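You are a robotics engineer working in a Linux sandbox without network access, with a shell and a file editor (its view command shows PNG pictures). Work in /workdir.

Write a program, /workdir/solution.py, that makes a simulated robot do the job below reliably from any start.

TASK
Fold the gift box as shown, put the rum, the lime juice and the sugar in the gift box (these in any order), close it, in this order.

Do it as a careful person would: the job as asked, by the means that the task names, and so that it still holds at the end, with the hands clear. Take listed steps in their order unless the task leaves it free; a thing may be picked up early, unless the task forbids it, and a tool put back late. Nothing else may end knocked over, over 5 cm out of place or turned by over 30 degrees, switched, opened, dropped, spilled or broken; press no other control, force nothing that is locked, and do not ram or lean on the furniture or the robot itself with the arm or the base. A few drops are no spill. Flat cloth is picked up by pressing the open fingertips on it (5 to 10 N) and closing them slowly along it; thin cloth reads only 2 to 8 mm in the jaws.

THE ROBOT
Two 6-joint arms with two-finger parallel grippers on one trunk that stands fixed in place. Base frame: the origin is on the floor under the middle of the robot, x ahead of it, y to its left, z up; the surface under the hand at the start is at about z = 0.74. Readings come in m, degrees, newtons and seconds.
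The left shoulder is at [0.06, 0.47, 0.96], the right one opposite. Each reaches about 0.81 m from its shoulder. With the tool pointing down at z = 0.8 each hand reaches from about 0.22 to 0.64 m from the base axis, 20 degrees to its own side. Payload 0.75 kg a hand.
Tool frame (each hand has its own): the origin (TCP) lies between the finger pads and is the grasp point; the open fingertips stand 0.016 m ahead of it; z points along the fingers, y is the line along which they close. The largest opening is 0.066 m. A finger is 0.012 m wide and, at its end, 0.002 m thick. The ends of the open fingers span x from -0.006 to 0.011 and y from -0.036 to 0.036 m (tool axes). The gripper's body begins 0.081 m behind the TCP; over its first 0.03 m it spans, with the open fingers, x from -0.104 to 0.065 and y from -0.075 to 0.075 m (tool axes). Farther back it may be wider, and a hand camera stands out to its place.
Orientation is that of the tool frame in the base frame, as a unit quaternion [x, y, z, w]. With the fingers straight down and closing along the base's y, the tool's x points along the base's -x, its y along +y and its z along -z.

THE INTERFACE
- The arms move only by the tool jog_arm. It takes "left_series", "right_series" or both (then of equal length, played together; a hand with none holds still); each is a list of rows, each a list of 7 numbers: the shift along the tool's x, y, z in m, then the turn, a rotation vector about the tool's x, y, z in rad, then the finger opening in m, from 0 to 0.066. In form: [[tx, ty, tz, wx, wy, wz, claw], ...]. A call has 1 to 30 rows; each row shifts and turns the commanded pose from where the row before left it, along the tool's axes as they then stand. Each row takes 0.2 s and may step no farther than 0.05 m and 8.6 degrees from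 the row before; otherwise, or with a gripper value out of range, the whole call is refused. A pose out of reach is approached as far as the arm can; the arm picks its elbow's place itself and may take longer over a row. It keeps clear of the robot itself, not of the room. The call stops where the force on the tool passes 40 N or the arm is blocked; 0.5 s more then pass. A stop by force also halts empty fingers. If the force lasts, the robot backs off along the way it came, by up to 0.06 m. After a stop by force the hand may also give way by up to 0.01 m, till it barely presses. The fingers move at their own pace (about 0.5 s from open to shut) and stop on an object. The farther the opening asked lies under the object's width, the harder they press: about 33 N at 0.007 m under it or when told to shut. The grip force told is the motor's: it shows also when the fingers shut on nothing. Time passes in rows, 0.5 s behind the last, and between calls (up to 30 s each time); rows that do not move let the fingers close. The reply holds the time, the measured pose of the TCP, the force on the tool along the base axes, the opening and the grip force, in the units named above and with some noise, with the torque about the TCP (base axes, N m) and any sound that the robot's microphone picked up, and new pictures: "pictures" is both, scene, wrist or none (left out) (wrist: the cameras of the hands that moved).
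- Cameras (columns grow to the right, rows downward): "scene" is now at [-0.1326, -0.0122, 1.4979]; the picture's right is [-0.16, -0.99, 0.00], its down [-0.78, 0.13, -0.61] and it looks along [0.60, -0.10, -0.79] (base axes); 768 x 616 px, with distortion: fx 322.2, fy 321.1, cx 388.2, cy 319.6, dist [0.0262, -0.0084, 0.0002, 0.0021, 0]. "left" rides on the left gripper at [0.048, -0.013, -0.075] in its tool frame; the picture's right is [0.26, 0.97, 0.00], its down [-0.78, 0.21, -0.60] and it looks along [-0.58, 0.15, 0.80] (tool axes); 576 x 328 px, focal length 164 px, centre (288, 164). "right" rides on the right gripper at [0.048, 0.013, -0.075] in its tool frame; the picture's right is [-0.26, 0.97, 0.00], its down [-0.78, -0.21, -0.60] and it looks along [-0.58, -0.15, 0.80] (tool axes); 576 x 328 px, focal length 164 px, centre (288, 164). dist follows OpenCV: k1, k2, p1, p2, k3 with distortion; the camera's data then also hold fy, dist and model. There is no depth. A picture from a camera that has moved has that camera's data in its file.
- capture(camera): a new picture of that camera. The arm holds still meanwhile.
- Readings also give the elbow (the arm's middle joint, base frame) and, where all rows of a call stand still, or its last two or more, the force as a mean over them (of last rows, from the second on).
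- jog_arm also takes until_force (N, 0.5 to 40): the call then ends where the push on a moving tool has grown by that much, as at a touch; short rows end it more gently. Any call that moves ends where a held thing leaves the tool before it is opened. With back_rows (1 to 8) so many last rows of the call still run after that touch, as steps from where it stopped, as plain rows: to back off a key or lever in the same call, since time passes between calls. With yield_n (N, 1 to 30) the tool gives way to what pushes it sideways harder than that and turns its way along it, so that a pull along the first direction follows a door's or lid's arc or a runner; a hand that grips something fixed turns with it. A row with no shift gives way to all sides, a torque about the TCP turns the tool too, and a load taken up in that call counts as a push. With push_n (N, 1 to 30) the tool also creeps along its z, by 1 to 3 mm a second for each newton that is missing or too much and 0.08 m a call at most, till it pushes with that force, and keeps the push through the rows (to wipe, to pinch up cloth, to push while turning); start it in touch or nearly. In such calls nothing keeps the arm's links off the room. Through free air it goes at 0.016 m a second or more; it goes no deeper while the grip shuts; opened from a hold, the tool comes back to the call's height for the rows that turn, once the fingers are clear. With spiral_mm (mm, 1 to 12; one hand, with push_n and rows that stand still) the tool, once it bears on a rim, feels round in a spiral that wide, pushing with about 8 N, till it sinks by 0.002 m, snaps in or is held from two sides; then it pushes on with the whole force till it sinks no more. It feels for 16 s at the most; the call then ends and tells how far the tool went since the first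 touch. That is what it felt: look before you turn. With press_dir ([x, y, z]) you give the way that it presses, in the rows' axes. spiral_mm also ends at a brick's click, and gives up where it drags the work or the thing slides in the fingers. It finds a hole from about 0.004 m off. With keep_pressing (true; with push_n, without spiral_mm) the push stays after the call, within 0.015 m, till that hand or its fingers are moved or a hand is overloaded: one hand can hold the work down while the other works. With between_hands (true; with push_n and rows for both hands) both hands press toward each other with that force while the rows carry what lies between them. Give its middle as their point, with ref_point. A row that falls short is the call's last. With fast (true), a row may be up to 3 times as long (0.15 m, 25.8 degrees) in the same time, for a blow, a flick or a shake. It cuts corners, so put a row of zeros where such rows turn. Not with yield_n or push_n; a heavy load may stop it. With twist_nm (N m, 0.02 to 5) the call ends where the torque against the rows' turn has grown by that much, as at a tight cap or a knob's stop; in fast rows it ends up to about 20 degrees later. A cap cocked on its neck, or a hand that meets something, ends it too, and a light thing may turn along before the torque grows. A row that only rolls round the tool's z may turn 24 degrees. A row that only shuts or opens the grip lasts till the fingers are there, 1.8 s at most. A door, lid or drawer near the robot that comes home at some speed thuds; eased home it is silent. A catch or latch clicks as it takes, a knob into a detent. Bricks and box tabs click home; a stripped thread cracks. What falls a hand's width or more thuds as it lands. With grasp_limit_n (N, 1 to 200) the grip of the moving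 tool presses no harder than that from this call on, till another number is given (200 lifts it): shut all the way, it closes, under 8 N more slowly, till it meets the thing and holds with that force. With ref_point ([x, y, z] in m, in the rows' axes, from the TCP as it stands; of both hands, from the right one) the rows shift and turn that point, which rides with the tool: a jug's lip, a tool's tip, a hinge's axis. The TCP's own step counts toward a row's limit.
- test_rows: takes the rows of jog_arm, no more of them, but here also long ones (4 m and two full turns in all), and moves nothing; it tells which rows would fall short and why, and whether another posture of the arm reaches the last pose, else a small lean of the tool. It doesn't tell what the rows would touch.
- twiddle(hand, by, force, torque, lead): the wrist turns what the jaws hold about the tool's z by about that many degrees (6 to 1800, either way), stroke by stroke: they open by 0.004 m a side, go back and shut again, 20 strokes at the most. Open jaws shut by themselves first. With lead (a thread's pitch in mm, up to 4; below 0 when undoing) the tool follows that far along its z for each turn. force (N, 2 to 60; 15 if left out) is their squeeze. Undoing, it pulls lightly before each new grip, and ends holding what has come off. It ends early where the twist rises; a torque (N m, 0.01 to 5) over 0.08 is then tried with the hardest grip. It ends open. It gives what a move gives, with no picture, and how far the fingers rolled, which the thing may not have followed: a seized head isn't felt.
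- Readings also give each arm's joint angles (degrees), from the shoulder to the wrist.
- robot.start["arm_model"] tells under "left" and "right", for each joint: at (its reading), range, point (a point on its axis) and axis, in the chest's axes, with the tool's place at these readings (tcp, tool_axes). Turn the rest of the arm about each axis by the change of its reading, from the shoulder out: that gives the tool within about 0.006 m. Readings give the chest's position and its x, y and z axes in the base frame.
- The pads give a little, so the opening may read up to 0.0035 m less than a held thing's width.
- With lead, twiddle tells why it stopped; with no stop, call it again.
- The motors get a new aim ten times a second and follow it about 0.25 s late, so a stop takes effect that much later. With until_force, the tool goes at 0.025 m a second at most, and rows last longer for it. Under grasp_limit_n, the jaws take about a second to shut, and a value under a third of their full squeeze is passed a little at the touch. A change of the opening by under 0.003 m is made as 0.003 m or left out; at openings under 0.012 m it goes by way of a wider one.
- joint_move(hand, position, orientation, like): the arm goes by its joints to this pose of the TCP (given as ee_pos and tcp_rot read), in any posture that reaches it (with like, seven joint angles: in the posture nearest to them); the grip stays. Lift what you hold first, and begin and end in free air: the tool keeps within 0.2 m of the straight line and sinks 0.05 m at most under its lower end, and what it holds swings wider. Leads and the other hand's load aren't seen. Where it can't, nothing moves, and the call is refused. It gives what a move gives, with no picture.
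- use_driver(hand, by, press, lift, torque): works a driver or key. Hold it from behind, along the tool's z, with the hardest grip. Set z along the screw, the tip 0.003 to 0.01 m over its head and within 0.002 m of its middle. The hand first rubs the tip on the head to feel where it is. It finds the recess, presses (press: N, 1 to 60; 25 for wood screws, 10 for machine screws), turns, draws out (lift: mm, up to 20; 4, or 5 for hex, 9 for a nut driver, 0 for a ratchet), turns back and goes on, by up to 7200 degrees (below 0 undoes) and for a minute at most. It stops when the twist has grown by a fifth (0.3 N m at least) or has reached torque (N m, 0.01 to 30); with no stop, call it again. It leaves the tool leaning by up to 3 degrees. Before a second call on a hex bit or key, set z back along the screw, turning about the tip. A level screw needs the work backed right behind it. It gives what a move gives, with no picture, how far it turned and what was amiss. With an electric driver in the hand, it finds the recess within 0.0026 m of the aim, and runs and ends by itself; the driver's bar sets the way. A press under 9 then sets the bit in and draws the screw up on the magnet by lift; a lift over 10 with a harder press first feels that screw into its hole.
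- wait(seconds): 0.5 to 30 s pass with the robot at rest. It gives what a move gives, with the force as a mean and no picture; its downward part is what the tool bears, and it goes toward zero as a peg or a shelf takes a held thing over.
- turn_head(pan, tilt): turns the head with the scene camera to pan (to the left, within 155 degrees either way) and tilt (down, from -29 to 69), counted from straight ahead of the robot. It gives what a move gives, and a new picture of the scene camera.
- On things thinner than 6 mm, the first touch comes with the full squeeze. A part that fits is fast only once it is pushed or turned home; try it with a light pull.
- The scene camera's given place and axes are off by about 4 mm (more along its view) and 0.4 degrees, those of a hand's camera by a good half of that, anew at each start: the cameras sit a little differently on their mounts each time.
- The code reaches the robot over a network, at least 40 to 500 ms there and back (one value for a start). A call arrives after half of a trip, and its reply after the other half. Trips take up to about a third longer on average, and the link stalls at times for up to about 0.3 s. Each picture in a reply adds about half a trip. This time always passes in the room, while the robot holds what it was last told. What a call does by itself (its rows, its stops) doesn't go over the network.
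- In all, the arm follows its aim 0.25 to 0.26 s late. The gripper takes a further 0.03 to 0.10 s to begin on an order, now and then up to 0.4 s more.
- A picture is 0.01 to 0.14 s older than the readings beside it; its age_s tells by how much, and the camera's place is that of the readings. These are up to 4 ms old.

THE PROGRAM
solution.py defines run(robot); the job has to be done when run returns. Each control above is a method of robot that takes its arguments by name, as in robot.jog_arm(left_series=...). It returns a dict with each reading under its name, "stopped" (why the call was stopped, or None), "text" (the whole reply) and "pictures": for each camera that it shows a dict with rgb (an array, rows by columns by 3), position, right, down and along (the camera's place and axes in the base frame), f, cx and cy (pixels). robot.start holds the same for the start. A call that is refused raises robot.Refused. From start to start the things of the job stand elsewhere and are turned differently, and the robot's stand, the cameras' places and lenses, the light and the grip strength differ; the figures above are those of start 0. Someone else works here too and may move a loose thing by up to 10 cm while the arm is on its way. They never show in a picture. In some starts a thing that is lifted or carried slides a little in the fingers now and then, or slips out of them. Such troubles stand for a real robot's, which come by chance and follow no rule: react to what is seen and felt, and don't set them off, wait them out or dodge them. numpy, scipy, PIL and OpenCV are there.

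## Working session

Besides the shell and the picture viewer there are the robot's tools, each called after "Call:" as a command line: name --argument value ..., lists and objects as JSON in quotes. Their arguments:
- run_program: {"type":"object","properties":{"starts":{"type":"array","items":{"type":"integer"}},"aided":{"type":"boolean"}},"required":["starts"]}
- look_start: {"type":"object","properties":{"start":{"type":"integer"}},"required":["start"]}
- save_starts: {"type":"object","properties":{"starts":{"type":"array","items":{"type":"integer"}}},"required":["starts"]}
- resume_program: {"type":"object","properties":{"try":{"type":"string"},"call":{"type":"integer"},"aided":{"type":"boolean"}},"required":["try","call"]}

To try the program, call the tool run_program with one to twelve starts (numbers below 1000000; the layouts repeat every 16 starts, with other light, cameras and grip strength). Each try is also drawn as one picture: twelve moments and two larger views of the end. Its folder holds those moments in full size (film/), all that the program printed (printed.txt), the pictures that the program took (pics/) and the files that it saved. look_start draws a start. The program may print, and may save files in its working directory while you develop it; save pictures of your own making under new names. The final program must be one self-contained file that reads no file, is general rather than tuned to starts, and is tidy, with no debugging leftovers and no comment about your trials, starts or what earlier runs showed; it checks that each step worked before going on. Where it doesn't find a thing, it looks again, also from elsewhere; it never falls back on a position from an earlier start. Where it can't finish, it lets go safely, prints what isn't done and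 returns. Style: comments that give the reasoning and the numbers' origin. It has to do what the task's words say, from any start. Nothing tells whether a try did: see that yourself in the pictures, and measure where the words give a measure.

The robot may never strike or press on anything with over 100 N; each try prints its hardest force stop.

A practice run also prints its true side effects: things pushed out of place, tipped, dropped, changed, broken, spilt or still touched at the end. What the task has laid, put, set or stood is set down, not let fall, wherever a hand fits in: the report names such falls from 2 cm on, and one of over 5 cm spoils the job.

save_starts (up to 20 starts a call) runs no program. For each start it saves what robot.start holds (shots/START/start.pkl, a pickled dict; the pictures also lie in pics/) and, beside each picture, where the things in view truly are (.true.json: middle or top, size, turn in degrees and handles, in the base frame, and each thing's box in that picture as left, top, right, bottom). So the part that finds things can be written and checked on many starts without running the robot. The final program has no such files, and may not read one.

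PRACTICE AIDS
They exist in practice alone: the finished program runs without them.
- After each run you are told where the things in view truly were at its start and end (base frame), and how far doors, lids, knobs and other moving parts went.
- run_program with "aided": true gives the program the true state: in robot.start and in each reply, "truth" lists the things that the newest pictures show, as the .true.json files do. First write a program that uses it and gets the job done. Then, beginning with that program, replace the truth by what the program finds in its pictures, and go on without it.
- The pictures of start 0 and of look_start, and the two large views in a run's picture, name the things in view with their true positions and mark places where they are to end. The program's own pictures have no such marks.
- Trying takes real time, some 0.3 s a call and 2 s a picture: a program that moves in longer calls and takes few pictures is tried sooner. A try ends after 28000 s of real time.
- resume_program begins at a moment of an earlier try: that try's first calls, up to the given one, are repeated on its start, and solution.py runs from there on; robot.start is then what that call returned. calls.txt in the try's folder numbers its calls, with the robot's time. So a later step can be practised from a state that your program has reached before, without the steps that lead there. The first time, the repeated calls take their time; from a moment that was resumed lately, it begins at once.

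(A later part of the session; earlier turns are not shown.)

```bash
cd /workdir; cat dev/vision.py
```

```text
BOARD = 0.003


def mirrored(outline):
    return outline + [(-u, v) for u, v in reversed(outline)]


def blank_panels():
    """name: (parent, point of the crease, axis about which it folds up, outline), in mm."""
    panels = {
        "floor": (None, (0, 0), (1, 0), mirrored([(91.5, -96.7), (91.5, 96.7)])),
        "front wall": ("floor", (0, 96.7), (1, 0), mirrored([(91.5, 96.7), (91.5, 149.6)])),
        "wall top": ("front wall", (0, 149.6), (1, 0), mirrored([(89.5, 149.6), (89.3, 156.4)])),
        "inner wall": ("wall top", (0, 156.4), (1, 0), mirrored([(89.3, 156.4), (87, 208.4)])),
        "back wall": ("floor", (0, -96.7), (-1, 0), mirrored([(91.5, -149.6), (91.5, -96.7)])),
        "lid": ("back wall", (0, -149.6), (-1, 0), mirrored([(87.2, -332.6), (87.2, -149.6)])),
        "flap": ("lid", (0, -332.6), (-1, 0), mirrored([(71.5, -376.6), (85.5, -332.6)])),
    }
    side = [(91.5, -93.1), (144.7, -93.1), (144.7, 93.1), (91.5, 93.1)]
    ear = [(93, 93.1), (143.5, 93.1), (143.5, 135), (135, 151.5), (93, 151.5)]
    wing = [(87.2, -330), (132.4, -312), (132.4, -207), (122, -186), (107, -167), (87.2, -154)]
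    tab = [(32, 208.4), (65, 208.4), (62, 211.5), (35, 211.5)]
    for name, s in (("far", 1), ("near", -1)):
        panels[name + " side"] = ("floor", (s * 91.5, 0), (0, -s), [(s * u, v) for u, v in side])
        panels[name + " front ear"] = (name + " side", (0, 93.1), (1, 0), [(s * u, v) for u, v in ear])
        panels[name + " back ear"] = (name + " side", (0, -93.1), (-1, 0), [(s * u, -v) for u, v in ear])
        panels[name + " tab"] = ("inner wall", (0, 208.4), (1, 0), [(s * u, v) for u, v in tab])
        panels[name + " wing"] = ("lid", (s * 87.2, 0), (0, -s), [(s * u, v) for u, v in wing])
    return panels


class Panel:
    """A convex piece of board, in the coordinates of the flat blank."""

    def __init__(self, parent, crease, axis, outline):
        self.parent = parent
        self.crease = np.array([crease[0] / 1000, crease[1] / 1000, BOARD / 2])
        self.axis = np.array([*axis, 0.0])
        corners = np.c_[np.array(outline) / 1000, np.zeros(len(outline))]
        self.corners = np.vstack([corners, corners + [0, 0, BOARD]])
        normals, offsets, rim = [[0, 0, 1], [0, 0, -1]], [BOARD, 0], []
        for a, b in zip(corners, np.roll(corners, -1, 0)):
            out = unit(np.cross(b - a, [0, 0, 1]))
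            out *= np.sign(out @ (a - corners.mean(0)))
            normals.append(out)
            offsets.append(out @ a)
            n = max(1, round(np.linalg.norm(b - a) / 0.005))
            for s in (np.arange(n) + 0.5) / n:
                rim += [[a + s * (b - a) + [0, 0, z], unit(b - a), out, [0, 0, up]] for z, up in ((0, -1), (BOARD, 1))]
        self.normals, self.offsets = np.array(normals, float), np.array(offsets)
        self.rim = np.array(rim, float)

    def hit(self, origin, rays):
        """Distance along each ray to the panel; inf where it misses."""
        rate = rays @ self.normals.T
        at = (self.offsets - self.normals @ origin) / np.where(np.abs(rate) < 1e-9, 1e-9, rate)
        enter, leave = np.where(rate < 0, at, 0).max(1), np.where(rate >= 0, at, np.inf).min(1)
        return np.where(enter < leave, enter, np.inf)


PANELS = {name: Panel(*spec) for name, spec in blank_panels().items()}


def folded(pose, angles):
    """Pose of each panel, for the floor's pose and the creases' angles (degrees)."""
    poses = {"floor": pose}
    for name, panel in PANELS.items():
        if panel.parent:
            rot = turn(panel.axis * np.radians(angles.get(name, 0.0)))
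            poses[name] = poses[panel.parent] @ frame(rot, panel.crease - rot @ panel.crease)
    return poses


class View:
    """A picture with its camera."""

    def __init__(self, picture):
        u, _, vt = np.linalg.svd(np.array([picture["right"], picture["down"], picture["along"]], float).T)
        self.pose = frame(u @ vt, picture["position"])
        self.focal = np.array([picture["f"], picture.get("fy") or picture["f"]], float)
        self.centre = np.array([picture["cx"], picture["cy"]], float) - 0.5
        self.dist = np.array(picture["dist"] if picture.get("dist") is not None else np.zeros(5), float)
        self.rgb = cv2.GaussianBlur(np.asarray(picture["rgb"], np.float32), (0, 0), 0.7)
        self.size = np.array(self.rgb.shape[1::-1])

    def pixels(self, points):
        """Pixels of points given in the camera's axes."""
        x, y = points[..., 0] / points[..., 2], points[..., 1] / points[..., 2]
        k1, k2, p1, p2, k3 = self.dist
        r2 = np.minimum(x * x + y * y, 3.0)
        grow = 1 + r2 * (k1 + r2 * (k2 + r2 * k3))
        bent = [x * grow + 2 * p1 * x * y + p2 * (r2 + 2 * x * x), y * grow + p1 * (r2 + 2 * y * y) + 2 * p2 * x * y]
        return np.stack(bent, -1) * self.focal + self.centre

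    def rays(self, pixels):
        rays = np.c_[(pixels - self.centre) / self.focal, np.ones(len(pixels))]
        for _ in range(5 if self.dist.any() else 0):
            rays[:, :2] += (pixels - self.pixels(rays)) / self.focal
        return rays

    def colours(self, pixels):
        grid = pixels.reshape(len(pixels), -1, 2).astype(np.float32)
        return cv2.remap(self.rgb, grid[..., 0], grid[..., 1], cv2.INTER_LINEAR).reshape(*pixels.shape[:-1], 3)

    def inside(self, pixels, margin=1):
        return ((pixels >= margin) & (pixels <= self.size - 1 - margin)).all(-1)


def depth(poses, rays):
    """Distance to the board along rays from the origin, for panel poses in the camera's axes."""
    return np.min([PANELS[n].hit(inverse(m)[:3, 3], rays @ m[:3, :3]) for n, m in poses.items()], 0)


def silhouette(view, poses):
    """Points of the board's outline against its background: panel names, flat places, pixels, outward normals."""
    names, places, pixels, normals = [], [], [], []
    for name, m in poses.items():
        rim = PANELS[name].rim
        point, along, out, up = apply(m, rim[:, 0]), *(rim[:, i] @ m[:3, :3].T for i in (1, 2, 3))
        # An edge is a contour where just one of its two faces looks at the camera.
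        keep = ((point * out).sum(1) * (point * up).sum(1) < 0) & (point[:, 2] > 0.03)
        point, away = point[keep], np.cross(point, along)[keep]
        away *= np.sign((away * (out + up)[keep]).sum(1))[:, None]
        names += [name] * len(point)
        places.append(rim[keep, 0])
        pixels.append(view.pixels(point))
        normals.append(away[:, :2] / np.linalg.norm(away[:, :2], axis=1, keepdims=True))
    names, places, pixels, normals = np.array(names), np.vstack(places), np.vstack(pixels), np.vstack(normals)
    keep = view.inside(pixels, 4)
    for off in (1.0, 4.0):
        keep[keep] = np.isinf(depth(poses, view.rays(pixels[keep] + off * normals[keep])))
    return names[keep], places[keep], pixels[keep], normals[keep]


def find_edges(view, pixels, normals, reach):
    """How far out along each normal the board's brown gives way to the table; nan where it doesn't."""
    offs = np.arange(-reach - 4, reach + 5.0)
    path = pixels[:, None] + offs[None, :, None] * normals[:, None]
    rgb = view.colours(path)
    light, brown = rgb.sum(2) + 1, rgb[..., 0] - rgb[..., 2]
    n = 2 * reach + 1
    before, after = (lambda a: (a[:, :n] + a[:, 1:n + 1]) / 2), (lambda a: (a[:, 7:n + 7] + a[:, 8:]) / 2)
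    tint = brown / light
    seen = view.inside(path)
    good = seen[:, :n] & seen[:, 8:] & (before(tint) > 0.06) & (before(tint) - after(tint) > 0.025)
    good &= (after(light) > 0.4 * before(light)) & (before(brown) > after(brown) + 12)
    slope = np.where(good, brown[:, 3:n + 3] - brown[:, 5:n + 5], 0)
    best = (slope / (1 + (offs[4:-4] / reach) ** 2)).argmax(1)
    rows = np.arange(len(best))
    around = np.stack([brown[rows, best + 3 + k] - brown[rows, best + 5 + k] for k in (-2, -1, 0, 1, 2)], 1).clip(0) ** 2
    fine = around @ np.arange(-2, 3) / (around.sum(1) + 1e-6)
    return np.where(slope[rows, best] > 3, offs[best + 4] + fine, np.nan)


def fit(view, model, x, reaches):
    """Fits model(x) -> panel poses in the camera's axes to the outline seen; x is counted in standard deviations.

    Returns x, its covariance and how many outline points agree, of how many that nothing dark hides."""
    info, agree, total = np.eye(len(x)), 0, 0
    for reach in reaches:
        names, places, pixels, normals = silhouette(view, model(x))
        if len(names) < 8:
            return x, np.eye(len(x)), 0, 0
        offs = find_edges(view, pixels, normals, reach)
        ok = np.isfinite(offs)
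        light = np.minimum(*(view.colours(pixels + k * normals).sum(1) for k in (-3, 3)))
        total = int((ok | (light > 0.45 * np.percentile(light, 90))).sum())
        names, places, normals, goal = names[ok], places[ok], normals[ok], (pixels + offs[:, None] * normals)[ok]
        groups = {n: names == n for n in set(names)}

        def misses(x):
            poses, points = model(x), np.zeros((len(places), 3))
            for n, rows in groups.items():
                points[rows] = apply(poses[n], places[rows])
            return ((view.pixels(points) - goal) * normals).sum(1)

        miss = misses(x)
        jac = np.stack([(misses(x + d) - miss) / 1e-3 for d in np.eye(len(x)) * 1e-3], 1)
        step = np.zeros(len(x))
        for scale in np.array([1, 0.5, 0.3, 0.2, 0.2]) * max(reach, 4):
            weight = 0.3 / (1 + ((miss + jac @ step) / scale) ** 2) ** 2 / max(1.0, scale / 2) ** 2
            info = jac.T @ (jac * weight[:, None]) + np.eye(len(x))
            step = -np.linalg.solve(info, jac.T @ (weight * miss) + x)
        x = x + step
        agree = int((np.abs(miss + jac @ step) < 1.2).sum())
    return x, np.linalg.inv(info), agree, total


def nudged(pose, x):
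    """The pose shifted by x[:3] and turned about its own origin by x[3:6], in outer axes."""
    return frame(turn(x[3:6]) @ pose[:3, :3], pose[:3, 3] + x[:3])


JOINTS = {"left": slice(0, 6), "right": slice(12, 18)}
MOUNT = {"left": slice(6, 12), "right": slice(18, 24), "scene": slice(24, 30)}
BOX = slice(30, 34)


class Tracker:
    """Kalman filter over the joints' zero errors, the cameras' mounts and the box's place (x, y, z, yaw)."""

    def __init__(self, body):
        self.body = body
        hand = [np.radians(2.0)] * 6 + [0.002] * 3 + [np.radians(0.25)] * 3
        self.cov = np.diag(np.array(hand * 2 + [0.004] * 3 + [np.radians(0.4)] * 3 + [0.01, 0.01, 0.001, 0.05]) ** 2)
        self.state = np.zeros(34)
        self.state[BOX] = [0.4, 0, TABLE, 0]
        self.angles, self.unsure = {}, {}

    @staticmethod
    def box_at(state):
        return frame(turn([0, 0, state[BOX][3]]), state[BOX][:3])

    @property
    def box(self):
        return self.box_at(self.state)

    def place(self, pose):
        self.state[BOX] = [*pose[:2, 3], self.state[BOX][2], np.arctan2(pose[1, 0], pose[0, 0])]

    def loosen(self, shift=0.004, yaw=0.02):
        self.cov[BOX, BOX] += np.diag([shift, shift, 0, yaw]) ** 2

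    def camera(self, name, view, state):
        if name == "scene":
            return view.pose @ nudged(np.eye(4), state[MOUNT[name]])
        arm = self.body.arms[name]
        return arm.forward(arm.q + state[JOINTS[name]])[0] @ nudged(inverse(arm.reading) @ view.pose, state[MOUNT[name]])

    def capture(self, name):
        return View(self.body.robot.capture(camera=name)["pictures"][name])

    def look(self, name, view=None, tries=1):
        """Updates the estimate from a picture; tells whether the box was seen where it was thought to be."""
        view = view or self.capture(name)
        root, n, loose = np.linalg.cholesky(self.cov), len(self.state), list(self.unsure)
        spread = np.array([self.unsure[k] for k in loose])
        # Play in the joints makes each picture's camera pose a little its own.
        play = np.array([0.0007] * 3 + [0.003] * 3) * (0.2 if name == "scene" else 1)

        def angles(x):
            return {**self.angles, **{k: self.angles.get(k, 0) + d for k, d in zip(loose, x[n + 6:] * spread)}}

        def model(x):
            state = self.state + root @ x[:n]
            return folded(inverse(nudged(self.camera(name, view, state), x[n:n + 6] * play)) @ self.box_at(state), angles(x))

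        size, best = n + 6 + len(loose), None
        for i in range(tries + 1):
            guess = np.random.default_rng(i).normal(size=size) * (i > 1)
            found = fit(view, model, guess, [10, 6, 3, 3] if i == 0 else [30, 30, 20, 12, 6, 3, 3])
            best = found if best is None or found[2] > best[2] else best
            if best[2] > 0.85 * best[3]:
                break
        x, cov, agree, total = best
        good = agree >= 40 and agree > 0.4 * total
        self.last = (name, agree, total, round(float(np.linalg.norm(x)), 1), good)
        self.shown = (view, model(x))
        if good:
            self.angles = angles(x)
            self.seen = dict(zip(loose, spread * np.sqrt(np.diag(cov))[n + 6:]))
            self.state, self.cov = self.state + root @ x[:n], root @ cov[:n, :n] @ root.T
            for hand, arm in self.body.arms.items():
                arm.error = self.state[JOINTS[hand]].copy()
        return good

    def search(self, yaws):
        """Finds the box anywhere on the table in a scene picture, trying these turns (degrees)."""
        view = self.capture("scene")
        camera = self.camera("scene", view, self.state)
        rgb = plan_view(view, camera, TABLE)
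        tint = tint_of(rgb) - np.median(tint_of(rgb[OPEN_TABLE]))
        brown = np.clip((tint - 0.04) / 0.025, -1, 1) * (rgb.sum(2) > 0.6 * np.median(rgb[OPEN_TABLE].sum(1)))
        brown = np.where((brown > 0) & (rgb[..., 1] > rgb[..., 0]), 0, brown).astype(np.float32)
        best, half = (-np.inf,), 110
        for yaw in yaws:
            pose, mask = frame(turn([0, 0, np.radians(yaw)]), self.box[:3, 3]), np.zeros((2 * half + 1,) * 2, np.uint8)
            for name, m in folded(pose, self.angles).items():
                rays = apply(m, PANELS[name].corners) - camera[:3, 3]
                shade = camera[:2, 3] + rays[:, :2] * (TABLE - camera[2, 3]) / rays[:, 2:] - pose[:2, 3]
                cv2.fillConvexPoly(mask, cv2.convexHull(np.round(shade[:, ::-1] / CELL + half).astype(np.int32)), 1)
            score = cv2.filter2D(brown, -1, 2.0 * mask - cv2.dilate(mask, np.ones((13, 13))), borderType=cv2.BORDER_CONSTANT)
            cell = np.unravel_index(score.argmax(), score.shape)
            if score[cell] > best[0]:
                best = score[cell], frame(pose[:3, :3], [*GRID[cell], TABLE])
        self.place(best[1])
        self.loosen(0.01, 0.05)
        return self.look("scene", view, tries=4)


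CELL = 0.004
GRID = np.stack(np.meshgrid(np.arange(0.1, 0.86, CELL), np.arange(-0.68, 0.68, CELL), indexing="ij"), -1)
OPEN_TABLE = (np.abs(GRID[..., 0] - 0.43) < 0.12) & (np.abs(np.abs(GRID[..., 1]) - 0.45) < 0.15)


def plan_view(view, camera, height):
    """The picture as seen from straight above, for what lies at this height."""
    return view.colours(view.pixels(apply(inverse(camera), np.dstack([GRID, np.full(GRID.shape[:2], height)]))))


def tint_of(rgb):
    return (rgb[..., 0] - rgb[..., 2]) / (rgb.sum(-1) + 1)


def table_edge(view, camera):
    """x from which on the table is seen to be there."""
    rgb = plan_view(view, camera, TABLE)
    usual = np.median(rgb[OPEN_TABLE], 0)
    light = rgb.sum(2) / usual.sum()
    bare = (np.abs(tint_of(rgb) - tint_of(usual)) < 0.035) & (light > 0.7) & (light < 1.4)
    share = bare[:, OPEN_TABLE.any(0)].mean(1)
    return GRID[np.flatnonzero((share < 0.35) & (GRID[:, 0, 0] < 0.34))[-1] + 1, 0, 0]
```

```bash
cd /workdir; cat dev/job.py
```

```text
U, V, UP = np.eye(3)
OWN = {"left": 1, "right": -1}


def spin(axis, degrees):
    return turn(np.asarray(axis, float) * np.radians(degrees))


def tool(lean_u, lean_v, az):
    """Orientation with the wrist leaning by these degrees toward +u and +v; the fingers close toward azimuth az."""
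    z = -unit([np.tan(np.radians(lean_u)), np.tan(np.radians(lean_v)), 1])
    y = np.array([np.cos(np.radians(az)), np.sin(np.radians(az)), 0])
    y = unit(y - z * (y @ z))
    return np.c_[np.cross(y, z), y, z]


def astride(out, side, roll, lean):
    """Orientation that closes across a crease: finger `side` is the outer one, the wrist is rolled outward by
    `roll` and leans along the crease (toward UP x out) by `lean` degrees."""
    y = side * out
    return spin(np.cross(UP, out), roll) @ spin(out, -lean) @ np.c_[np.cross(y, -UP), y, -UP]


def heel(rot):
    """From the middle of a fingertip to its lower corner (mm)."""
    return rot[:, 0] * np.clip(2.5 - 100 * rot[2, 0], -6, 11)


def radial(out, degrees, r, off=0.0):
    """The point r along a panel that is folded up by this angle, and off its middle plane on the outer side."""
    c, s = np.cos(np.radians(degrees)), np.sin(np.radians(degrees))
    return out * (r * c + off * s) + UP * (r * s - off * c)


class Job:
    def __init__(self, robot):
        self.body = Body(robot)
        self.arms = self.body.arms
        self.eye = Tracker(self.body)

    def at(self, place, rot):
        """Pose for a place (mm) and an orientation in the box's axes."""
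        return self.eye.box @ frame(rot, np.array(place, float) / 1000)

    def where(self, hand):
        return apply(inverse(self.eye.box), self.arms[hand].pose[:3, 3]) * 1000

    def force(self, force):
        return self.eye.box[:3, :3] @ np.asarray(force, float)

    def rise(self, hand, height):
        pose = self.arms[hand].aim
        if pose[2, 3] < TABLE + height / 1000:
            self.body.move(hand, [frame(pose[:3, :3], [*pose[:2, 3], TABLE + height / 1000])], 0.015)

    def park(self, hand):
        self.rise(hand, 110)
        self.body.swing(hand, frame(tool(0, 0, 90), [0.33, OWN[hand] * 0.42, TABLE + 0.22]))

    def calibrate(self, hand):
        s = OWN[hand]
        for x, y, z, lean_u, lean_v, az in ((300, 130, 150, 15, 0, 50), (340, 220, 120, 0, 0, 0), (350, 100, 110, 0, 30, 0),
                                            (400, 130, 110, -25, 10, 80), (430, 180, 100, 0, 10, 20), (330, 40, 100, -10, 35, -20)):
            self.body.swing(hand, frame(tool(lean_u, s * lean_v, 90 + s * (az - 90)), [x / 1000, s * y / 1000, TABLE + z / 1000]))
            self.eye.look(hand, tries=6)
        self.park(hand)

    def over(self, hand, place, rot, opening, height=85):
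        """Brings the hand over a place, above everything that stands."""
        self.rise(hand, height)
        self.body.swing(hand, self.at([*place[:2], height], rot), opening / 1000)

    def look(self, hand):
        self.eye.loosen()
        return self.eye.look(hand, tries=3)

    def settle(self, hand, pose, within=0.0012):
        """Corrects for where the joints' friction left the hand."""
        arm = self.arms[hand]
        self.body.move(hand, [pose], 0.008)
        for _ in range(2):
            miss = pose[:3, 3] - arm.pose[:3, 3]
            if np.linalg.norm(miss[:2]) < within:
                break
            self.body.move(hand, [frame(pos=miss * [0.8, 0.8, 0]) @ arm.aim] * 2)

    def hold(self, hand, u, v, lean_u=-10, lean_v=30, force=10):
        """Pins the board down with the shut fingers."""
        rot = tool(lean_u, OWN[hand] * lean_v, 90)
        place = np.array([u, v, 3.0]) - heel(rot)
        self.over(hand, place, rot, 0)
        self.body.move(hand, [self.at(place + 10 * UP, rot)], 0.012)
        self.body.move(hand, [self.at(place, rot)], 0.003, push=-3 * UP)
        self.body.press(hand, -force * UP)
        note('hold', self.where(hand) - place, self.arms[hand].force)

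    def slide(self, goal, spots, force=5):
        """Drags the blank to the goal pose with a fingertip of each hand."""
        for hand, spot in spots.items():
            self.hold(hand, *spot, lean_u=0, lean_v=15, force=force)
        start, tips = self.eye.box, {h: self.arms[h].aim for h in spots}
        n = int(np.clip(max(gap(start, goal)[0] / 0.006, gap(start, goal)[1] / 1.5), 4, 30))
        shifts = [blend(start, goal, s) @ inverse(start) for s in np.linspace(0, 1, n + 1)[1:]]
        self.body.together({h: [m @ tip for m in shifts] for h, tip in tips.items()}, -force * UP)
        note('slid', *[1000 * (self.arms[h].pose - self.arms[h].aim)[:3, 3] for h in spots])
        self.eye.place(goal)
        self.eye.loosen(0.01, 0.04)
        for hand in spots:
            self.rise(hand, 90)

    def pinch(self, hand, crease, out, width, side, squeeze, upto, lean=0.0, down=10, hover=0.5):
        arm, body = self.arms[hand], self.body
        crease = np.array(crease, float)
        opening = min(66, width + 13)
        level = np.degrees(np.arcsin((3 - hover) / opening))
        middle = crease + out * (width + 2.5 - opening / 2)
        skew, trim = spin(UP, lean * side), 0.0
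        rot = lambda roll: spin(np.cross(UP, out), level + trim + roll) @ skew @ astride(out, side, 0, lean)
        self.over(hand, middle, rot(0), opening, 75)
        body.move(hand, [self.at(middle + 18 * out + 32 * UP, rot(0))], 0.012, grasp_limit_n=200)
        self.look(hand)
        body.move(hand, [self.at(middle + 24 * UP, rot(0))], 0.008)
        self.settle(hand, self.at(middle + 9 * UP, rot(0)))
        body.move(hand, [frame(pos=[0, 0, TABLE + 0.002 - arm.aim[2, 3]]) @ arm.aim], 0.003, push=-3 * UP)
        for _ in range(4):
            body.move(hand, [self.at(self.where(hand), rot(0))] * 2, push=-down * UP)
            body.press(hand, -down * UP, 1)
            miss = level + np.degrees(np.arcsin(side * arm.pose[2, 1]))
            note('set', self.where(hand) - middle, miss)
            if abs(miss) < 0.25:
                break
            trim += miss
        body.grip(hand, 0, 8, grasp_limit_n=squeeze)
        half = arm.width * 500
        note('pinch', self.where(hand) - middle, 2 * half)
        if 2 * half < width - 4:
            body.grip(hand, OPEN, 2, grasp_limit_n=200)
            raise Stop("slipped")
        pivot = self.where(hand) - half * out
        arc = lambda angles: [self.at(pivot + radial(out, t, half), rot(-t)) for t in angles]
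        for angles in np.array_split(np.arange(2, upto + 1, 2), 2):
            body.trace(hand, arc(angles), [-UP * (down + squeeze * np.sin(np.radians(t))) for t in angles])
            note('rolled', arm.width * 1000, arm.force)
        snap(body, '   held', hand)
        body.grip(hand, OPEN, 2, grasp_limit_n=200)
        body.move(hand, [self.at(pivot + radial(out, upto, half) + 15 * radial(out, upto + 70, 1), rot(-upto))], 0.004)
        self.back_up(hand, 70)

    def back_up(self, hand, height):
        """Rises and rights the hand, which a leaning arm at full stretch needs to stay in reach."""
        pose = self.arms[hand].aim
        upright = turn(0.4 * np.cross(pose[:3, 2], -UP)) @ pose[:3, :3]
        self.body.move(hand, [frame(upright, [*pose[:2, 3], TABLE + height / 1000])], 0.012)

    def sweep(self, hand, crease, out, width, side, start, upto, roll=15, lean=0.0, end_roll=0, dwell=2.0):
        """Folds a panel that already stands a little off the table with the inner face of the outer finger."""
        body, crease = self.body, np.array([*crease, 1.5])
        depth = np.clip((radial(out, start, width, 1.5)[2] - 2) / np.cos(np.radians(roll)), 6, 15)

        def pose(angle, shift=np.zeros(3)):
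            rho = np.interp(angle, [50, 130], [roll, end_roll])
            rot = astride(out, side, rho, lean)
            inset = np.interp(angle, [start, 70], [depth, 11])
            tip = radial(out, angle, width, 1.5) - inset * radial(out, max(angle, 90 - rho), 1)
            return self.at(crease + tip + shift - heel(rot) - 33 * side * rot[:, 1], rot)

        def push(angle):
            return self.force(radial(out, angle + 90, 1.2 + angle / 40) - out * np.interp(angle, [35, 70], [3, 0]))

        first = inverse(self.eye.box) @ pose(start, 10 * out)
        self.over(hand, first[:3, 3] * 1000, first[:3, :3], 66, 90)
        body.move(hand, [pose(start, 10 * out + 30 * UP)], 0.012)
        self.look(hand)
        body.move(hand, [pose(start, 10 * out), pose(start, 2 * out)], 0.005)
        note('sweep', 1000 * (self.arms[hand].pose - pose(start, 2 * out))[:3, 3])
        body.move(hand, [pose(start)] * 3, push=push(start))
        for part in np.array_split(np.arange(start, upto + 1, 3)[1:], 2):
            body.trace(hand, [pose(a) for a in part], [push(a) for a in part])
            snap(body, '   at %.0f' % part[-1], hand)
        for _ in range(int(np.ceil(dwell / 30))):
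            body.robot.wait(seconds=min(dwell, 30))
        snap(body, "   end", hand)
        back = np.linspace(upto, 70, 12)[1:]
        body.move(hand, [pose(a) for a in back])
        self.rise(hand, 85)

    def tuck_ear(self, hand, su, sv, side, upto=150, lean=(0, 0), radius=36, depth=12):
        """Takes an ear of a standing side by its faces and swings it inward."""
        body, wall = self.body, ("far" if su > 0 else "near") + " side"
        ear = wall[:-4] + ("front ear" if sv > 0 else "back ear")

        def pose(stand, angle, rise=0):
            panel = folded(np.eye(4), {wall: stand, ear: angle})[ear]
            spot = apply(panel, np.array([su * (143.5 - depth), sv * (93.1 + radius), 1.5]) / 1000) * 1000
            return self.at(spot + rise * UP, tool(*lean, np.degrees(np.arctan2(side * panel[1, 2], side * panel[0, 2]))))

        now = lambda: (self.eye.angles[wall], self.eye.angles[ear])
        first = inverse(self.eye.box) @ pose(*now())
        self.over(hand, first[:3, 3] * 1000, first[:3, :3], 50, 85)
        self.look(hand)
        stand, start = now()
        body.move(hand, [pose(stand, start, 25), pose(stand, start)], 0.01, opening=0.035)
        body.grip(hand, 0, 6, grasp_limit_n=6)
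        note('ear', self.arms[hand].width * 1000, 1000 * (self.arms[hand].pose - pose(stand, start))[:3, 3])
        leaning = min(stand, 80)
        body.move(hand, [pose(leaning, a) for a in np.arange(start, 50, 5)])
        snap(body, '   mid', hand)
        body.move(hand, [pose(np.interp(a, [50, 110], [leaning, min(stand, 86)]), a) for a in np.arange(50, upto + 1, 5)])
        snap(body, '   end', hand)
        body.move(hand, [pose(min(stand, 88), a) for a in np.arange(upto, 79, -5)])
        body.grip(hand, 0.025, 3, grasp_limit_n=200)
        self.rise(hand, 85)

    def take_side(self, hand, su, v, side, lean, depth=16):
        """Grips a standing side by its faces from above and stands it upright."""
        wall, rot = ("far" if su > 0 else "near") + " side", astride(su * U, side, 0, lean)

        def pose(stand, rise=0):
            return self.at(np.array([su * 91.5, v, 1.5]) + radial(su * U, stand, 53.2 - depth) - rise * rot[:, 2], rot)

        first = inverse(self.eye.box) @ pose(self.eye.angles[wall], 45)
        self.over(hand, first[:3, 3] * 1000, rot, 50, 85)
        self.look(hand)
        self.body.move(hand, [pose(self.eye.angles[wall], 30), pose(self.eye.angles[wall])], 0.01, opening=0.035)
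        self.body.grip(hand, 0, 6, grasp_limit_n=200)
        self.body.move(hand, [pose(90)] * 2)
        note('side', self.arms[hand].width * 1000, 1000 * (self.arms[hand].pose - pose(90))[:3, 3])
        return pose(90)

    def front_pose(self, v, z, roll, opening=0.0):
        """The inner finger's tip is at (v, z)."""
        rot = astride(V, 1, roll, 0)
        return self.at(np.array([-10, v, z]) + rot[:, 1] * opening / 2, rot)

    def under_front(self):
        body, hand, pose = self.body, "left", self.front_pose
        self.over(hand, (-10, 228), astride(V, 1, 35, 0), 0, 85)
        body.move(hand, [pose(228, 35, 35)], 0.012)
        self.look(hand)
        body.move(hand, [pose(222, 4, 35)], 0.008)
        held = self.take_side("right", -1, -15, -1, 22)
        body.move("right", [frame(pos=[0, 0, 0.03]) @ held], 0.006)
        body.move(hand, [pose(212, 3, 35), pose(203, 6, 35)], 0.003)
        body.move("right", [held], 0.005)
        body.press("right", -8 * UP)
        snap(body, '   down', hand)

    def roll_front(self):
        body, hand, pose = self.body, "left", self.front_pose
        roll = lambda a: np.interp(a, [50, 90], [35, 22])
        tip = lambda a: np.array([0, 96.7, 1.5]) + radial(V, a, 111, 4) - np.interp(a, [10, 60, 90], [8, 13, 20]) * radial(V, max(a, 72), 1)
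        for part in np.array_split(np.arange(10, 91, 2.5), 3):
            body.move(hand, [pose(*tip(a)[1:], roll(a)) for a in part], push=self.force(-2 * V))
        path = [(84, 92, 22, 0), (70, 86, 22, 20), (60, 74, 22, 48), (56, 60, 22, 48), (58, 47, 18, 44), (64, 35, 10, 36), (73, 24, 4, 27), (80, 18, 0, 20)]
        for v, z, roll, opening in path:
            try:
                body.move(hand, [pose(v, z, roll, opening)], 0.004, opening=opening / 1000)
            except Stop as e:
                note(e)

    def take_front(self):
        """The left hand grips the double front wall."""
        rot = astride(V, 1, 0, 0)
        self.over("left", (0, 93.3), rot, 40, 85)
        self.look("left")
        self.body.move("left", [self.at([0, 93.3, 14], rot)], 0.01)
        self.body.grip("left", 0, 5, grasp_limit_n=200)
        note('front', self.arms["left"].width * 1000, self.where("left"))

    def carry(self, goal):
        grip = inverse(self.eye.box) @ self.arms["left"].aim
        self.body.move("left", [goal @ grip], 0.01)
        self.eye.place(self.arms["left"].pose @ inverse(grip))

    def on(self, panel, spot, rot, **angles):
        """Pose that rides on a panel, given in the flat blank's coordinates (mm), for these changed angles."""
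        angles = {**self.eye.angles, **{name.replace("_", " "): a for name, a in angles.items()}}
        return folded(self.eye.box, angles)[panel] @ frame(rot, np.array(spot, float) / 1000)

    def fold_wing(self, su, upto=115, tilt=0, dwell=2):
        body, hand, wing = self.body, "right", ("far" if su > 0 else "near") + " wing"
        rot = spin(UP, su * tilt) @ np.c_[-U, UP, V]
        pose = lambda a, back=0: self.on(wing, [su * 121, -304 - back, 1.5], rot, **{wing: a})
        body.swing(hand, pose(self.eye.angles[wing], 90), 0.05)
        self.eye.loosen(0.002, 0.01)
        self.eye.look(hand, tries=3)
        start = self.eye.angles[wing]
        body.move(hand, [pose(start)], 0.012)
        body.grip(hand, 0, 4, grasp_limit_n=200)
        note('wing', self.arms[hand].width * 1000)
        body.move(hand, [pose(a) for a in np.arange(start, upto + 1, 5)])
        body.robot.wait(seconds=dwell)
        snap(body, '   rolled', hand)
        rest = 0.55 * (upto - 12)
        body.move(hand, [pose(a) for a in np.arange(upto, rest, -6)])
        body.grip(hand, 0.03, 2)
        body.move(hand, [pose(rest, 90)], 0.015)
        snap(body, '   free', hand)

    def flap_pose(self, back_wall, lid, flap, back=0):
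        return self.on("flap", [0, -358 - back, 1.5], np.c_[-U, UP, V], back_wall=back_wall, lid=lid, flap=flap)

    def take_flap(self):
        body, hand = self.body, "right"
        now = lambda: np.array([self.eye.angles.get(name, 0) for name in ("back wall", "lid", "flap")])
        body.swing(hand, self.flap_pose(*now(), 55), 0.05)
        self.eye.loosen(0.002, 0.01)
        self.eye.look(hand, tries=3)
        body.move(hand, [self.flap_pose(*now())], 0.012)
        body.grip(hand, 0, 4, grasp_limit_n=200)
        note('flap', self.arms[hand].width * 1000)
        return now()

    def lead_flap(self, *stations):
        for a, b in zip(stations, stations[1:]):
            steps = np.linspace(a, b, int(np.abs(np.subtract(a, b)).max() / 3) + 2)[1:]
            self.body.move("right", [self.flap_pose(*step) for step in steps])
            snap(self.body, '   led %s %s' % (b, self.arms["right"].force), "right")

    def fold_flap(self, upto=110, dwell=20, flat=175):
        body, hand = self.body, "right"
        self.lead_flap(self.take_flap(), (0, 30, 50), (0, 2, upto), (0, 2, 85))
        # The outer finger stays on the flap while the inner one lifts away.
        crease = np.array([0, -332.6, 1.5])
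        rot = astride(-V, -1, 3, 0)

        def swept(angle, opening):
            tip = crease + radial(-V, angle, 44 - 11, 1.5)
            return self.at(tip + opening / 2 * rot[:, 1], rot)

        body.move(hand, [swept(88, 3)], 0.004)
        body.move(hand, [swept(92, 66)], 0.011, opening=OPEN)
        snap(body, '   open', hand)
        push = lambda a: self.force(radial(-V, a + 90, 1.2 + a / 40))
        angles = np.arange(92, flat + 3, 3)
        body.trace(hand, [swept(a, 66) for a in angles], [push(a) for a in angles])
        snap(body, '   flat', hand)
        body.robot.wait(seconds=dwell)
        body.move(hand, [swept(a, 66) for a in np.arange(flat, 79, -8)])
        self.rise(hand, 160)
        snap(body, '   free', hand)

    def flatten_ear(self, su, dwell=5):
        """Pushes a back ear on till it lies against its side."""
        body, hand, rot = self.body, "right", astride(-V, -1, 30, 0)

        def pose(angle, rise=0):
            along = np.array([-su * np.sin(np.radians(angle)), -np.cos(np.radians(angle)), 0])
            centre = np.array([su * 91.5, -93.1, 53 + rise]) + 42 * along - 10 * su * np.cross(along, UP)
            return self.at(centre + 15 * rot[:, 2] - 2.5 * rot[:, 0], rot)

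        self.over(hand, (inverse(self.eye.box) @ pose(50))[:3, 3] * 1000, rot, 0, 85)
        self.look(hand)
        body.move(hand, [pose(50)], 0.01)
        angles = np.arange(55, 176, 5)
        body.trace(hand, [pose(a) for a in angles], [self.force([su * np.clip((a - 150) / 10, 0, 1), 0, 0]) for a in angles])
        body.robot.wait(seconds=dwell)
        snap(body, '   flat %s' % self.arms[hand].force, hand)
        body.move(hand, [pose(a) for a in np.arange(175, 69, -10)] + [pose(70, 45)])
        snap(body, '   free', hand)

    def in_front(self, v, z):
        """The leading corners of the open left fingertips are at (v, z)."""
        rot = tool(0, 50, 0)
        rot = rot if rot[2, 0] < 0 else rot @ spin(UP, 180)
        return self.at(np.array([0, v, z]) + 6 * rot[:, 0], rot)

    def brace(self):
        """The left fingertips stand against the front wall from outside."""
        self.rise("left", 90)
        self.body.swing("left", self.in_front(125, 90), OPEN)
        self.look("left")
        self.body.move("left", [self.in_front(108, 42), self.in_front(98.2, 42)], 0.008)

    def tipped(self, degrees):
        """Change of the box's pose when it is tipped forward about its front edge."""
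        edge = self.at([0, 98.2, 0], np.eye(3))
        return edge @ frame(spin(U, -degrees)) @ inverse(edge)

    def behind(self, tip, roll=45, opening=0):
        """The lower fingertip is at this place, with the wrist leaning back."""
        rot = astride(-V, -1, roll, 0)
        return self.at(np.array(tip) + opening / 2 * rot[:, 1] - 2.5 * rot[:, 0], rot)

    def under_lid(self, length, angle):
        tip = np.array([0, -149.6, 1.5]) + radial(-V, angle, length, 3) - 25 * radial(-V, max(angle, 65), 1)
        return self.behind(tip, 42)

    def lift_lid(self, length, upto):
        """Tips the box and lifts the lid's end with the right fingers; gives the tipping and the left hand's level pose."""
        body, hand = self.body, "right"
        held, start = self.arms["left"].aim, self.eye.angles["lid"] - 3
        first = lambda: frame(pos=self.force(-0.03 * V)) @ self.tipped(8) @ self.under_lid(length, start)
        self.rise(hand, 110)
        body.swing(hand, frame(pos=0.07 * UP) @ first(), 0)
        self.eye.loosen(0.002, 0.02)
        self.eye.look(hand, tries=3)
        tipped = self.tipped(8)
        body.move("left", [tipped @ held], 0.02)
        body.move(hand, [first(), tipped @ self.under_lid(length, start)], 0.01)
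        snap(body, '   under', hand)
        body.move(hand, [tipped @ self.under_lid(length, a) for a in np.arange(start, upto + 1, 2.5)])
        snap(body, '   up', hand)
        return tipped, held

    def raise_lid(self, upto=120):
        body = self.body
        tipped, held = self.lift_lid(227, upto)
        body.robot.wait(seconds=10)
        body.move("right", [tipped @ self.under_lid(227, a) for a in np.arange(upto, 35, -5)])
        body.move("right", [frame(pos=self.force([0, -0.05, 0.02])) @ self.arms["right"].aim])
        body.move("left", [held] * 3)

    def at_back_wall(self, angle, roll=45, shift=np.zeros(3)):
        inset = np.interp(angle, [45, 90], [24, 14])
        tip = np.array([0, -96.7, 1.5]) + radial(-V, angle, 52.9, 3) - inset * radial(-V, max(angle, 107 - roll), 1)
        return self.behind(tip + shift, roll)

    def push_back_wall(self, angles, change=np.eye(4)):
        forces = [self.force(radial(-V, a + 90, 1 + a / 30) + np.interp(a, [30, 70], [3, 0]) * V) for a in angles]
        self.body.trace("right", [change @ self.at_back_wall(a) for a in angles], forces)
        snap(self.body, '   wall %d %s' % (angles[-1], self.arms["right"].force), "right")

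    def raise_back_wall(self):
        body, hand = self.body, "right"
        tipped, held = self.lift_lid(183, 92)
        body.move(hand, [tipped @ self.behind([0, v, z], 50) for v, z in ((-148, 140), (-152, 40))], 0.012)
        snap(body, '   slid', hand)
        body.move(hand, [tipped @ self.at_back_wall(0, shift=s * V) for s in (-22, 2)], 0.006)
        snap(body, '   under', hand)
        for part in np.array_split(np.arange(0, 93, 2.5), 4):
            self.push_back_wall(part, tipped)
        body.robot.wait(seconds=20)
        body.move(hand, [tipped @ self.at_back_wall(a) for a in np.arange(90, 19, -6)] + [tipped @ self.behind([0, -260, 40])])
        body.move("left", [held] * 3)

    def on_lid(self, wall, lid, reach, off=0.0):
        """The shut fingertips stand on the lid's outer face, this far from its crease."""
        tip = apply(folded(np.eye(4), {"back wall": wall, "lid": lid})["lid"], np.array([0, -149.6 - reach, -2 - off]) / 1000)
        return self.behind(tip * 1000, np.interp(wall + lid, [90, 180], [55, 30]))

    def close(self, stay=75):
        body, hand = self.body, "right"
        wall, lid = self.eye.angles["back wall"], self.eye.angles["lid"]
        self.brace()
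        body.swing(hand, frame(pos=0.03 * UP) @ self.on_lid(wall, lid, 14, 60), 0)
        self.look(hand)
        body.move(hand, [self.on_lid(wall, lid, 14, 10)], 0.01)
        def press(*stations):
            for last, station in zip(stations, stations[1:]):
                steps = np.linspace(last, station, 13)[1:]
                body.trace(hand, [self.on_lid(w, a, 14) for w, a, _, _ in steps], [self.force(f * V - d * UP) for _, _, f, d in steps])
                snap(body, '   %s %s' % (station, self.arms[hand].force))

        press((wall, lid, 0, 0), (stay, lid, 2, 0), (stay, 65, 2, 3), (stay, 85, 2, 6))
        for v, z in ((112, 45), (112, 80), (98, 80), (83, 78), (83, 70)):
            body.move("left", [self.in_front(v, z)], 0.004)
            snap(body, '   left %d %d' % (v, z))
        body.move("left", [self.in_front(112, 72), self.in_front(112, 45), self.in_front(98.2, 42)], 0.006)
        press((stay, 85, 2, 6), (stay, 95, 2, 10), (90, 90, 5, 14), (90, 90, 12, 20))

    def let_go(self):
        b = self.body
        b.move('right',[self.on_lid(90,90,14)]*3,push=self.force(-3*UP)); snap(b)
        b.move('right',[self.on_lid(90,90,14,10)],0.002); snap(b)
        b.move('right',[self.on_lid(90,90,-30,60)],0.01); snap(b)
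        b.move('left',[frame(pos=[0,0.03,0.03])@self.arms['left'].aim],0.01)
        b.robot.wait(seconds=10); snap(b)
```

```bash
cd /workdir; cat dev/dbg.py dev/run.py dev/mk.sh dev/dry.py dev/pick.py
```

```text
import pickle
np.set_printoptions(precision=1,suppress=True,linewidth=200)
SHORT={'front wall':'FW','wall top':'WT','inner wall':'IW','left front ear':'fFE','right front ear':'nFE','left back ear':'fBE','right back ear':'nBE','lid flap':'FL','left side':'fS','right side':'nS','left lid wing':'fW','right lid wing':'nW','lid':'LID','back wall':'BW'}
MINE={'FW':'front wall','WT':'wall top','IW':'inner wall','fFE':'far front ear','nFE':'near front ear','fBE':'far back ear','nBE':'near back ear','FL':'flap','fS':'far side','nS':'near side','fW':'far wing','nW':'near wing','LID':'lid','BW':'back wall'}
SAID={}
class Spy:
    """counts calls, keeps the newest truth"""
    def __init__(s,robot,n=0): s._r=robot; s.start=robot.start; s.Refused=robot.Refused; s.n=n; s.T={}; s.fresh={}; s.note(robot.start)
    def note(s,reply):
        t=reply.get('truth') or []
        if isinstance(t,dict): t=t['things']
        if reply.get('pictures'):
            s.fresh={x['name']:x for x in t}
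            if 'gift box back wall' not in s.fresh and 'gift box lid' in s.fresh:
                b=s.fresh.get('gift box') or s.T['gift box']; p=apply(inverse(true_box({'gift box':b})),s.fresh['gift box lid']['pivot'])*1000
                s.fresh['gift box back wall']={'now':float(np.degrees(np.arctan2(p[2]-1.5,-96.7-p[1])))}
            s.T.update(s.fresh)
    def __getattr__(s,k):
        f=getattr(s._r,k)
        def call(**kw):
            s.n+=1; r=f(**kw); s.note(r)
            for line in r['text'].splitlines():
                if any(w in line.lower() for w in ('click','thud','heard','sound','microph','crack')): print('   SOUND',s.n,line[:150],[k for k in r if line.startswith(k)])
            return r
        return call
def true_box(T):
    b=T['gift box']; a=np.radians((b['yaw']+360)%360-180)
    return frame(turn([0,0,a]),[b['centre'][0],b['centre'][1],TABLE])
def state(T):
    b=T.get('gift box',{})
    now={s:round(T['gift box '+n]['now']) for n,s in SHORT.items() if 'gift box '+n in T}; now['box']='%s %s t%s'%(b.get('centre'),b.get('yaw'),b.get('tilt')) if b else SAID.get('box')
    new={k:v for k,v in now.items() if (SAID.get(k)!=v if k=='box' else abs(SAID.get(k,0)-v)>1)}; SAID.update(new); return ' '.join('%s%s'%kv for kv in new.items())
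def truth_angles(T): return {MINE[s]:T['gift box '+n]['now'] for n,s in SHORT.items() if 'gift box '+n in T}
def snap(b,tag='',cam='scene'):
    b.robot.capture(camera=cam); print(tag,'#%d'%b.robot.n,state(b.robot.fresh))
def overlay(view,poses):
    im=view.rgb.clip(0,255).astype(np.uint8).copy()
    n,pl,px,nr=silhouette(view,poses); o=find_edges(view,px,nr,3) if len(px) else []
    for p,k in zip(px,o): cv2.circle(im,tuple((p+.5).astype(int)),1,(0,0,255) if abs(k)<1.2 else (255,0,0),-1)
    return im
def checkpoint(name,job):
    r=job.body.robot; job.body.robot=None; rep=job.body.reply; job.body.reply=None; job.eye.shown=None
    def dump(o): return {k:v for k,v in o.__dict__.items() if k not in ('body','eye','arms','robot')}
    pickle.dump(dict(n=r.n,T=r.T,job=dump(job),eye=dump(job.eye),body=dump(job.body),arms={h:dump(a) for h,a in job.body.arms.items()}),open('ck_%s.pkl'%name,'wb'))
    job.body.robot=r; job.body.reply=rep; print('CHECKPOINT',name,r.n)
def restore(robot,blob):
    import base64,zlib
    d=pickle.loads(zlib.decompress(base64.b64decode(blob)))
    def make(c,v): o=c.__new__(c); o.__dict__.update(v); return o
    body=make(Body,d['body']); body.arms={h:make(Arm,v) for h,v in d['arms'].items()}; body.robot=Spy(robot,d['n']); body.robot.T={**d['T'],**body.robot.T}
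    eye=make(Tracker,d['eye']); eye.body=body; job=make(Job,d['job']); job.body=body; job.eye=eye; job.arms=body.arms
    return job
def note(*a): print('  ',*[round(float(x),1) if isinstance(x,(float,np.floating)) else x for x in a])
_look=Tracker.look
LOOKS=[]
def spy_look(self,name,view=None,tries=1):
    view=view or self.capture(name); r=self.body.robot
    if TRUE_ANGLES: self.angles.update(truth_angles(r.T)); self.unsure={}
    rec=dict(pos=view.pose[:3,3],mean=view.rgb.mean(),n=r.n,name=name,state=self.state.copy(),cov=self.cov.copy(),angles=dict(self.angles),unsure=dict(self.unsure),T=dict(r.T),fresh=list(r.fresh),arms={h:(a.q.copy(),a.reading.copy(),a.width) for h,a in self.body.arms.items()})
    ok=_look(self,name,view,tries); LOOKS.append(rec); pickle.dump(LOOKS,open('looks.pkl','wb'))
    d=inverse(true_box(r.T))@self.box
    if not ok or np.abs(d[:2,3]).max()>0.003: note('look',self.last,'err',d[:2,3]*1000,np.degrees(np.arctan2(d[1,0],d[0,0])))
    return ok
Tracker.look=spy_look
TRUE_ANGLES=True
def run(robot):
    j=restore(robot,BLOB); b=j.body
    def true(): snap(b); j.eye.angles.update(truth_angles(b.robot.T))
    try:
        true(); j.hold('right',-10,-60,force=16)
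        j.lift_edge('left',(-91.5,40),-U,53.2,1,64,5,-20); true()
        j.hold('right',10,-60,force=16)
        j.lift_edge('left',(91.5,40),U,53.2,-1,64,5,20); true()
        j.park('right'); j.hold('left',0,-162,0,35,16)
        for su in (-1,1):
            j.lift_edge('right',(su*87.2,-270),su*U,45.2,su,64,5,-su*12); true()
        j.lift_edge('right',(0,-332.6),-V,44,-1,64,5,0); true()
    except Stop as e: print(e); snap(b,'','right'); snap(b)
# usage: mk.sh [run checkpoint]
cd /workdir; cat dev/motion.py dev/vision.py dev/job.py dev/dbg.py dev/run.py > solution.py
python3 - "$@" <<'PY'
import sys,glob,base64,zlib,pickle,ast
blob=None
if len(sys.argv)>2:
    f=glob.glob('/workdir/runs/%s*/ck_%s.pkl'%(sys.argv[1],sys.argv[2]))[0]; raw=open(f,'rb').read(); blob=base64.b64encode(zlib.compress(raw)).decode(); print(f,'call',pickle.loads(raw)['n'])
open('/workdir/solution.py','a').write('\nBLOB=%r\n'%blob); ast.parse(open('/workdir/solution.py').read())
PY
"""kinematic dry run: prints reach margins and clearances of each call"""
import sys,pickle,numpy as np,io,contextlib
src=''.join(open('/workdir/dev/%s.py'%n).read() for n in ('motion','vision','job'))
exec(src)
np.set_printoptions(precision=1,suppress=True,linewidth=200)
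def boxpts(x,y,z,n=4): return np.array(np.meshgrid(np.linspace(*x,n),np.linspace(*y,n),np.linspace(*z,n))).reshape(3,-1).T
HANDPTS=np.vstack([boxpts((-22,22),(-75,75),(-120,-81),6),boxpts((35,60),(-25,25),(-100,-72)),boxpts((-108,-50),(-30,30),(-135,-81)),boxpts((-28,28),(-28,28),(-230,-120),5)])/1000-[0,0,TIP]
def note(*a): pass
def snap(*a): pass
class Dry:
    def __init__(s): s.start=pickle.load(open('/workdir/shots/9/start.pkl','rb')); s.stat={}
    def wait(s,**k): pass
def dry(x=.395,y=.11,yaw=0):
    j=Job(Dry()); j.eye.place(frame(spin(UP,yaw),[x,y,0])); b=j.body; st=b.robot.stat
    def low(k,v): st[k]=min(st.get(k,9e9),v)
    def visit(hand,q):
        arm=b.arms[hand]; arm.q=q; pose=arm.forward(q)[0]; P=apply(pose,HANDPTS)
        o=b.arms['right' if hand=='left' else 'left']; O=apply(o.pose,HANDPTS)
        from scipy.spatial import cKDTree
        low('hands',1000*cKDTree(O).query(P)[0].min()); low('table',1000*(P[:,2].min()-TABLE))
        low('plate',1000*np.maximum(P[:,0]-.175,P[:,2]-.838).min()); low('-card',-1000*(P[:,0]-.58*(P[:,2]-TABLE)).max())
        low('elbow',178-np.degrees(q[2])); low('straight',np.degrees(q[2])); low('J5',abs(np.degrees(q[4]))); low('limit',np.degrees(np.minimum(q-arm.limits[:,0],arm.limits[:,1]-q).min()))
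    for h,arm in b.arms.items():
        def lead(path,forces,arm=arm,h=h):
            for q in path: visit(h,q)
            arm.goal=path[-1]; return [arm.forward(q)[0] for q in path]
        arm.lead=lead; arm.learn=lambda m:None
    def play(hand,commands,**k): b.arms[hand].command=commands[-1]; b.arms[hand].width=max(b.arms[hand].opening,0.061 if 'grasp_limit_n' in k else 0)
    b.play=play; j.eye.look=lambda *a,**k:True
    b.together=lambda paths,f:[b.trace(h,p,[f]*len(p)) for h,p in paths.items()]
    for h in HANDS: j.park(h)
    def do(name,*a,**k):
        st.clear()
        try: getattr(j,name)(*a,**k); r=''
        except Stop as e: r=str(e)
        print('%-10s %-5s'%(name,a[0] if a and isinstance(a[0],str) else ''),' '.join('%s %.0f'%kv for kv in st.items() if kv[0]!='elbow'),r)
    j.do=do
    return j
import sys,glob,re
from PIL import Image,ImageDraw
# usage: pick.py cols run:call run:call ...   (call numbers as in calls.txt; run:all for every picture)
cols=int(sys.argv[1]); ims=[]
def table(r):
    d=glob.glob('/workdir/runs/%s*'%r.split('/')[0])[int(r.split('/')[1]) if '/' in r else 0]; pics=sorted(glob.glob(d+'/pics/*.png'),key=lambda f:int(f.split('/')[-1].split('_')[0]))
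    calls=[int(re.match(r'\s*(\d+)',l).group(1)) for l in open(d+'/calls.txt') if re.match(r'\s*\d+',l) and ('capture' in l or 'turn_head' in l)]
    n=min(len(pics),len(calls)); return dict(zip(calls[-n:],pics[-n:]))
for a in sys.argv[2:]:
    r,i=a.split(':'); t=table(r)
    for c in (t if i=='all' else map(int,i.split(','))):
        f=t[c]; im=Image.open(f).convert('RGB')
        im=im.crop((150,170,620,438)).resize((576,328),Image.LANCZOS) if 'scene' in f else im.rotate(180)
        ImageDraw.Draw(im).text((3,3),'%s:%d'%(r,c),fill=(255,0,0),font_size=16); ims.append(im)
W=Image.new('RGB',(576*cols,328*((len(ims)+cols-1)//cols)))
for k,im in enumerate(ims): W.paste(im,(576*(k%cols),328*(k//cols)))
W.save('/tmp/a.png')
```

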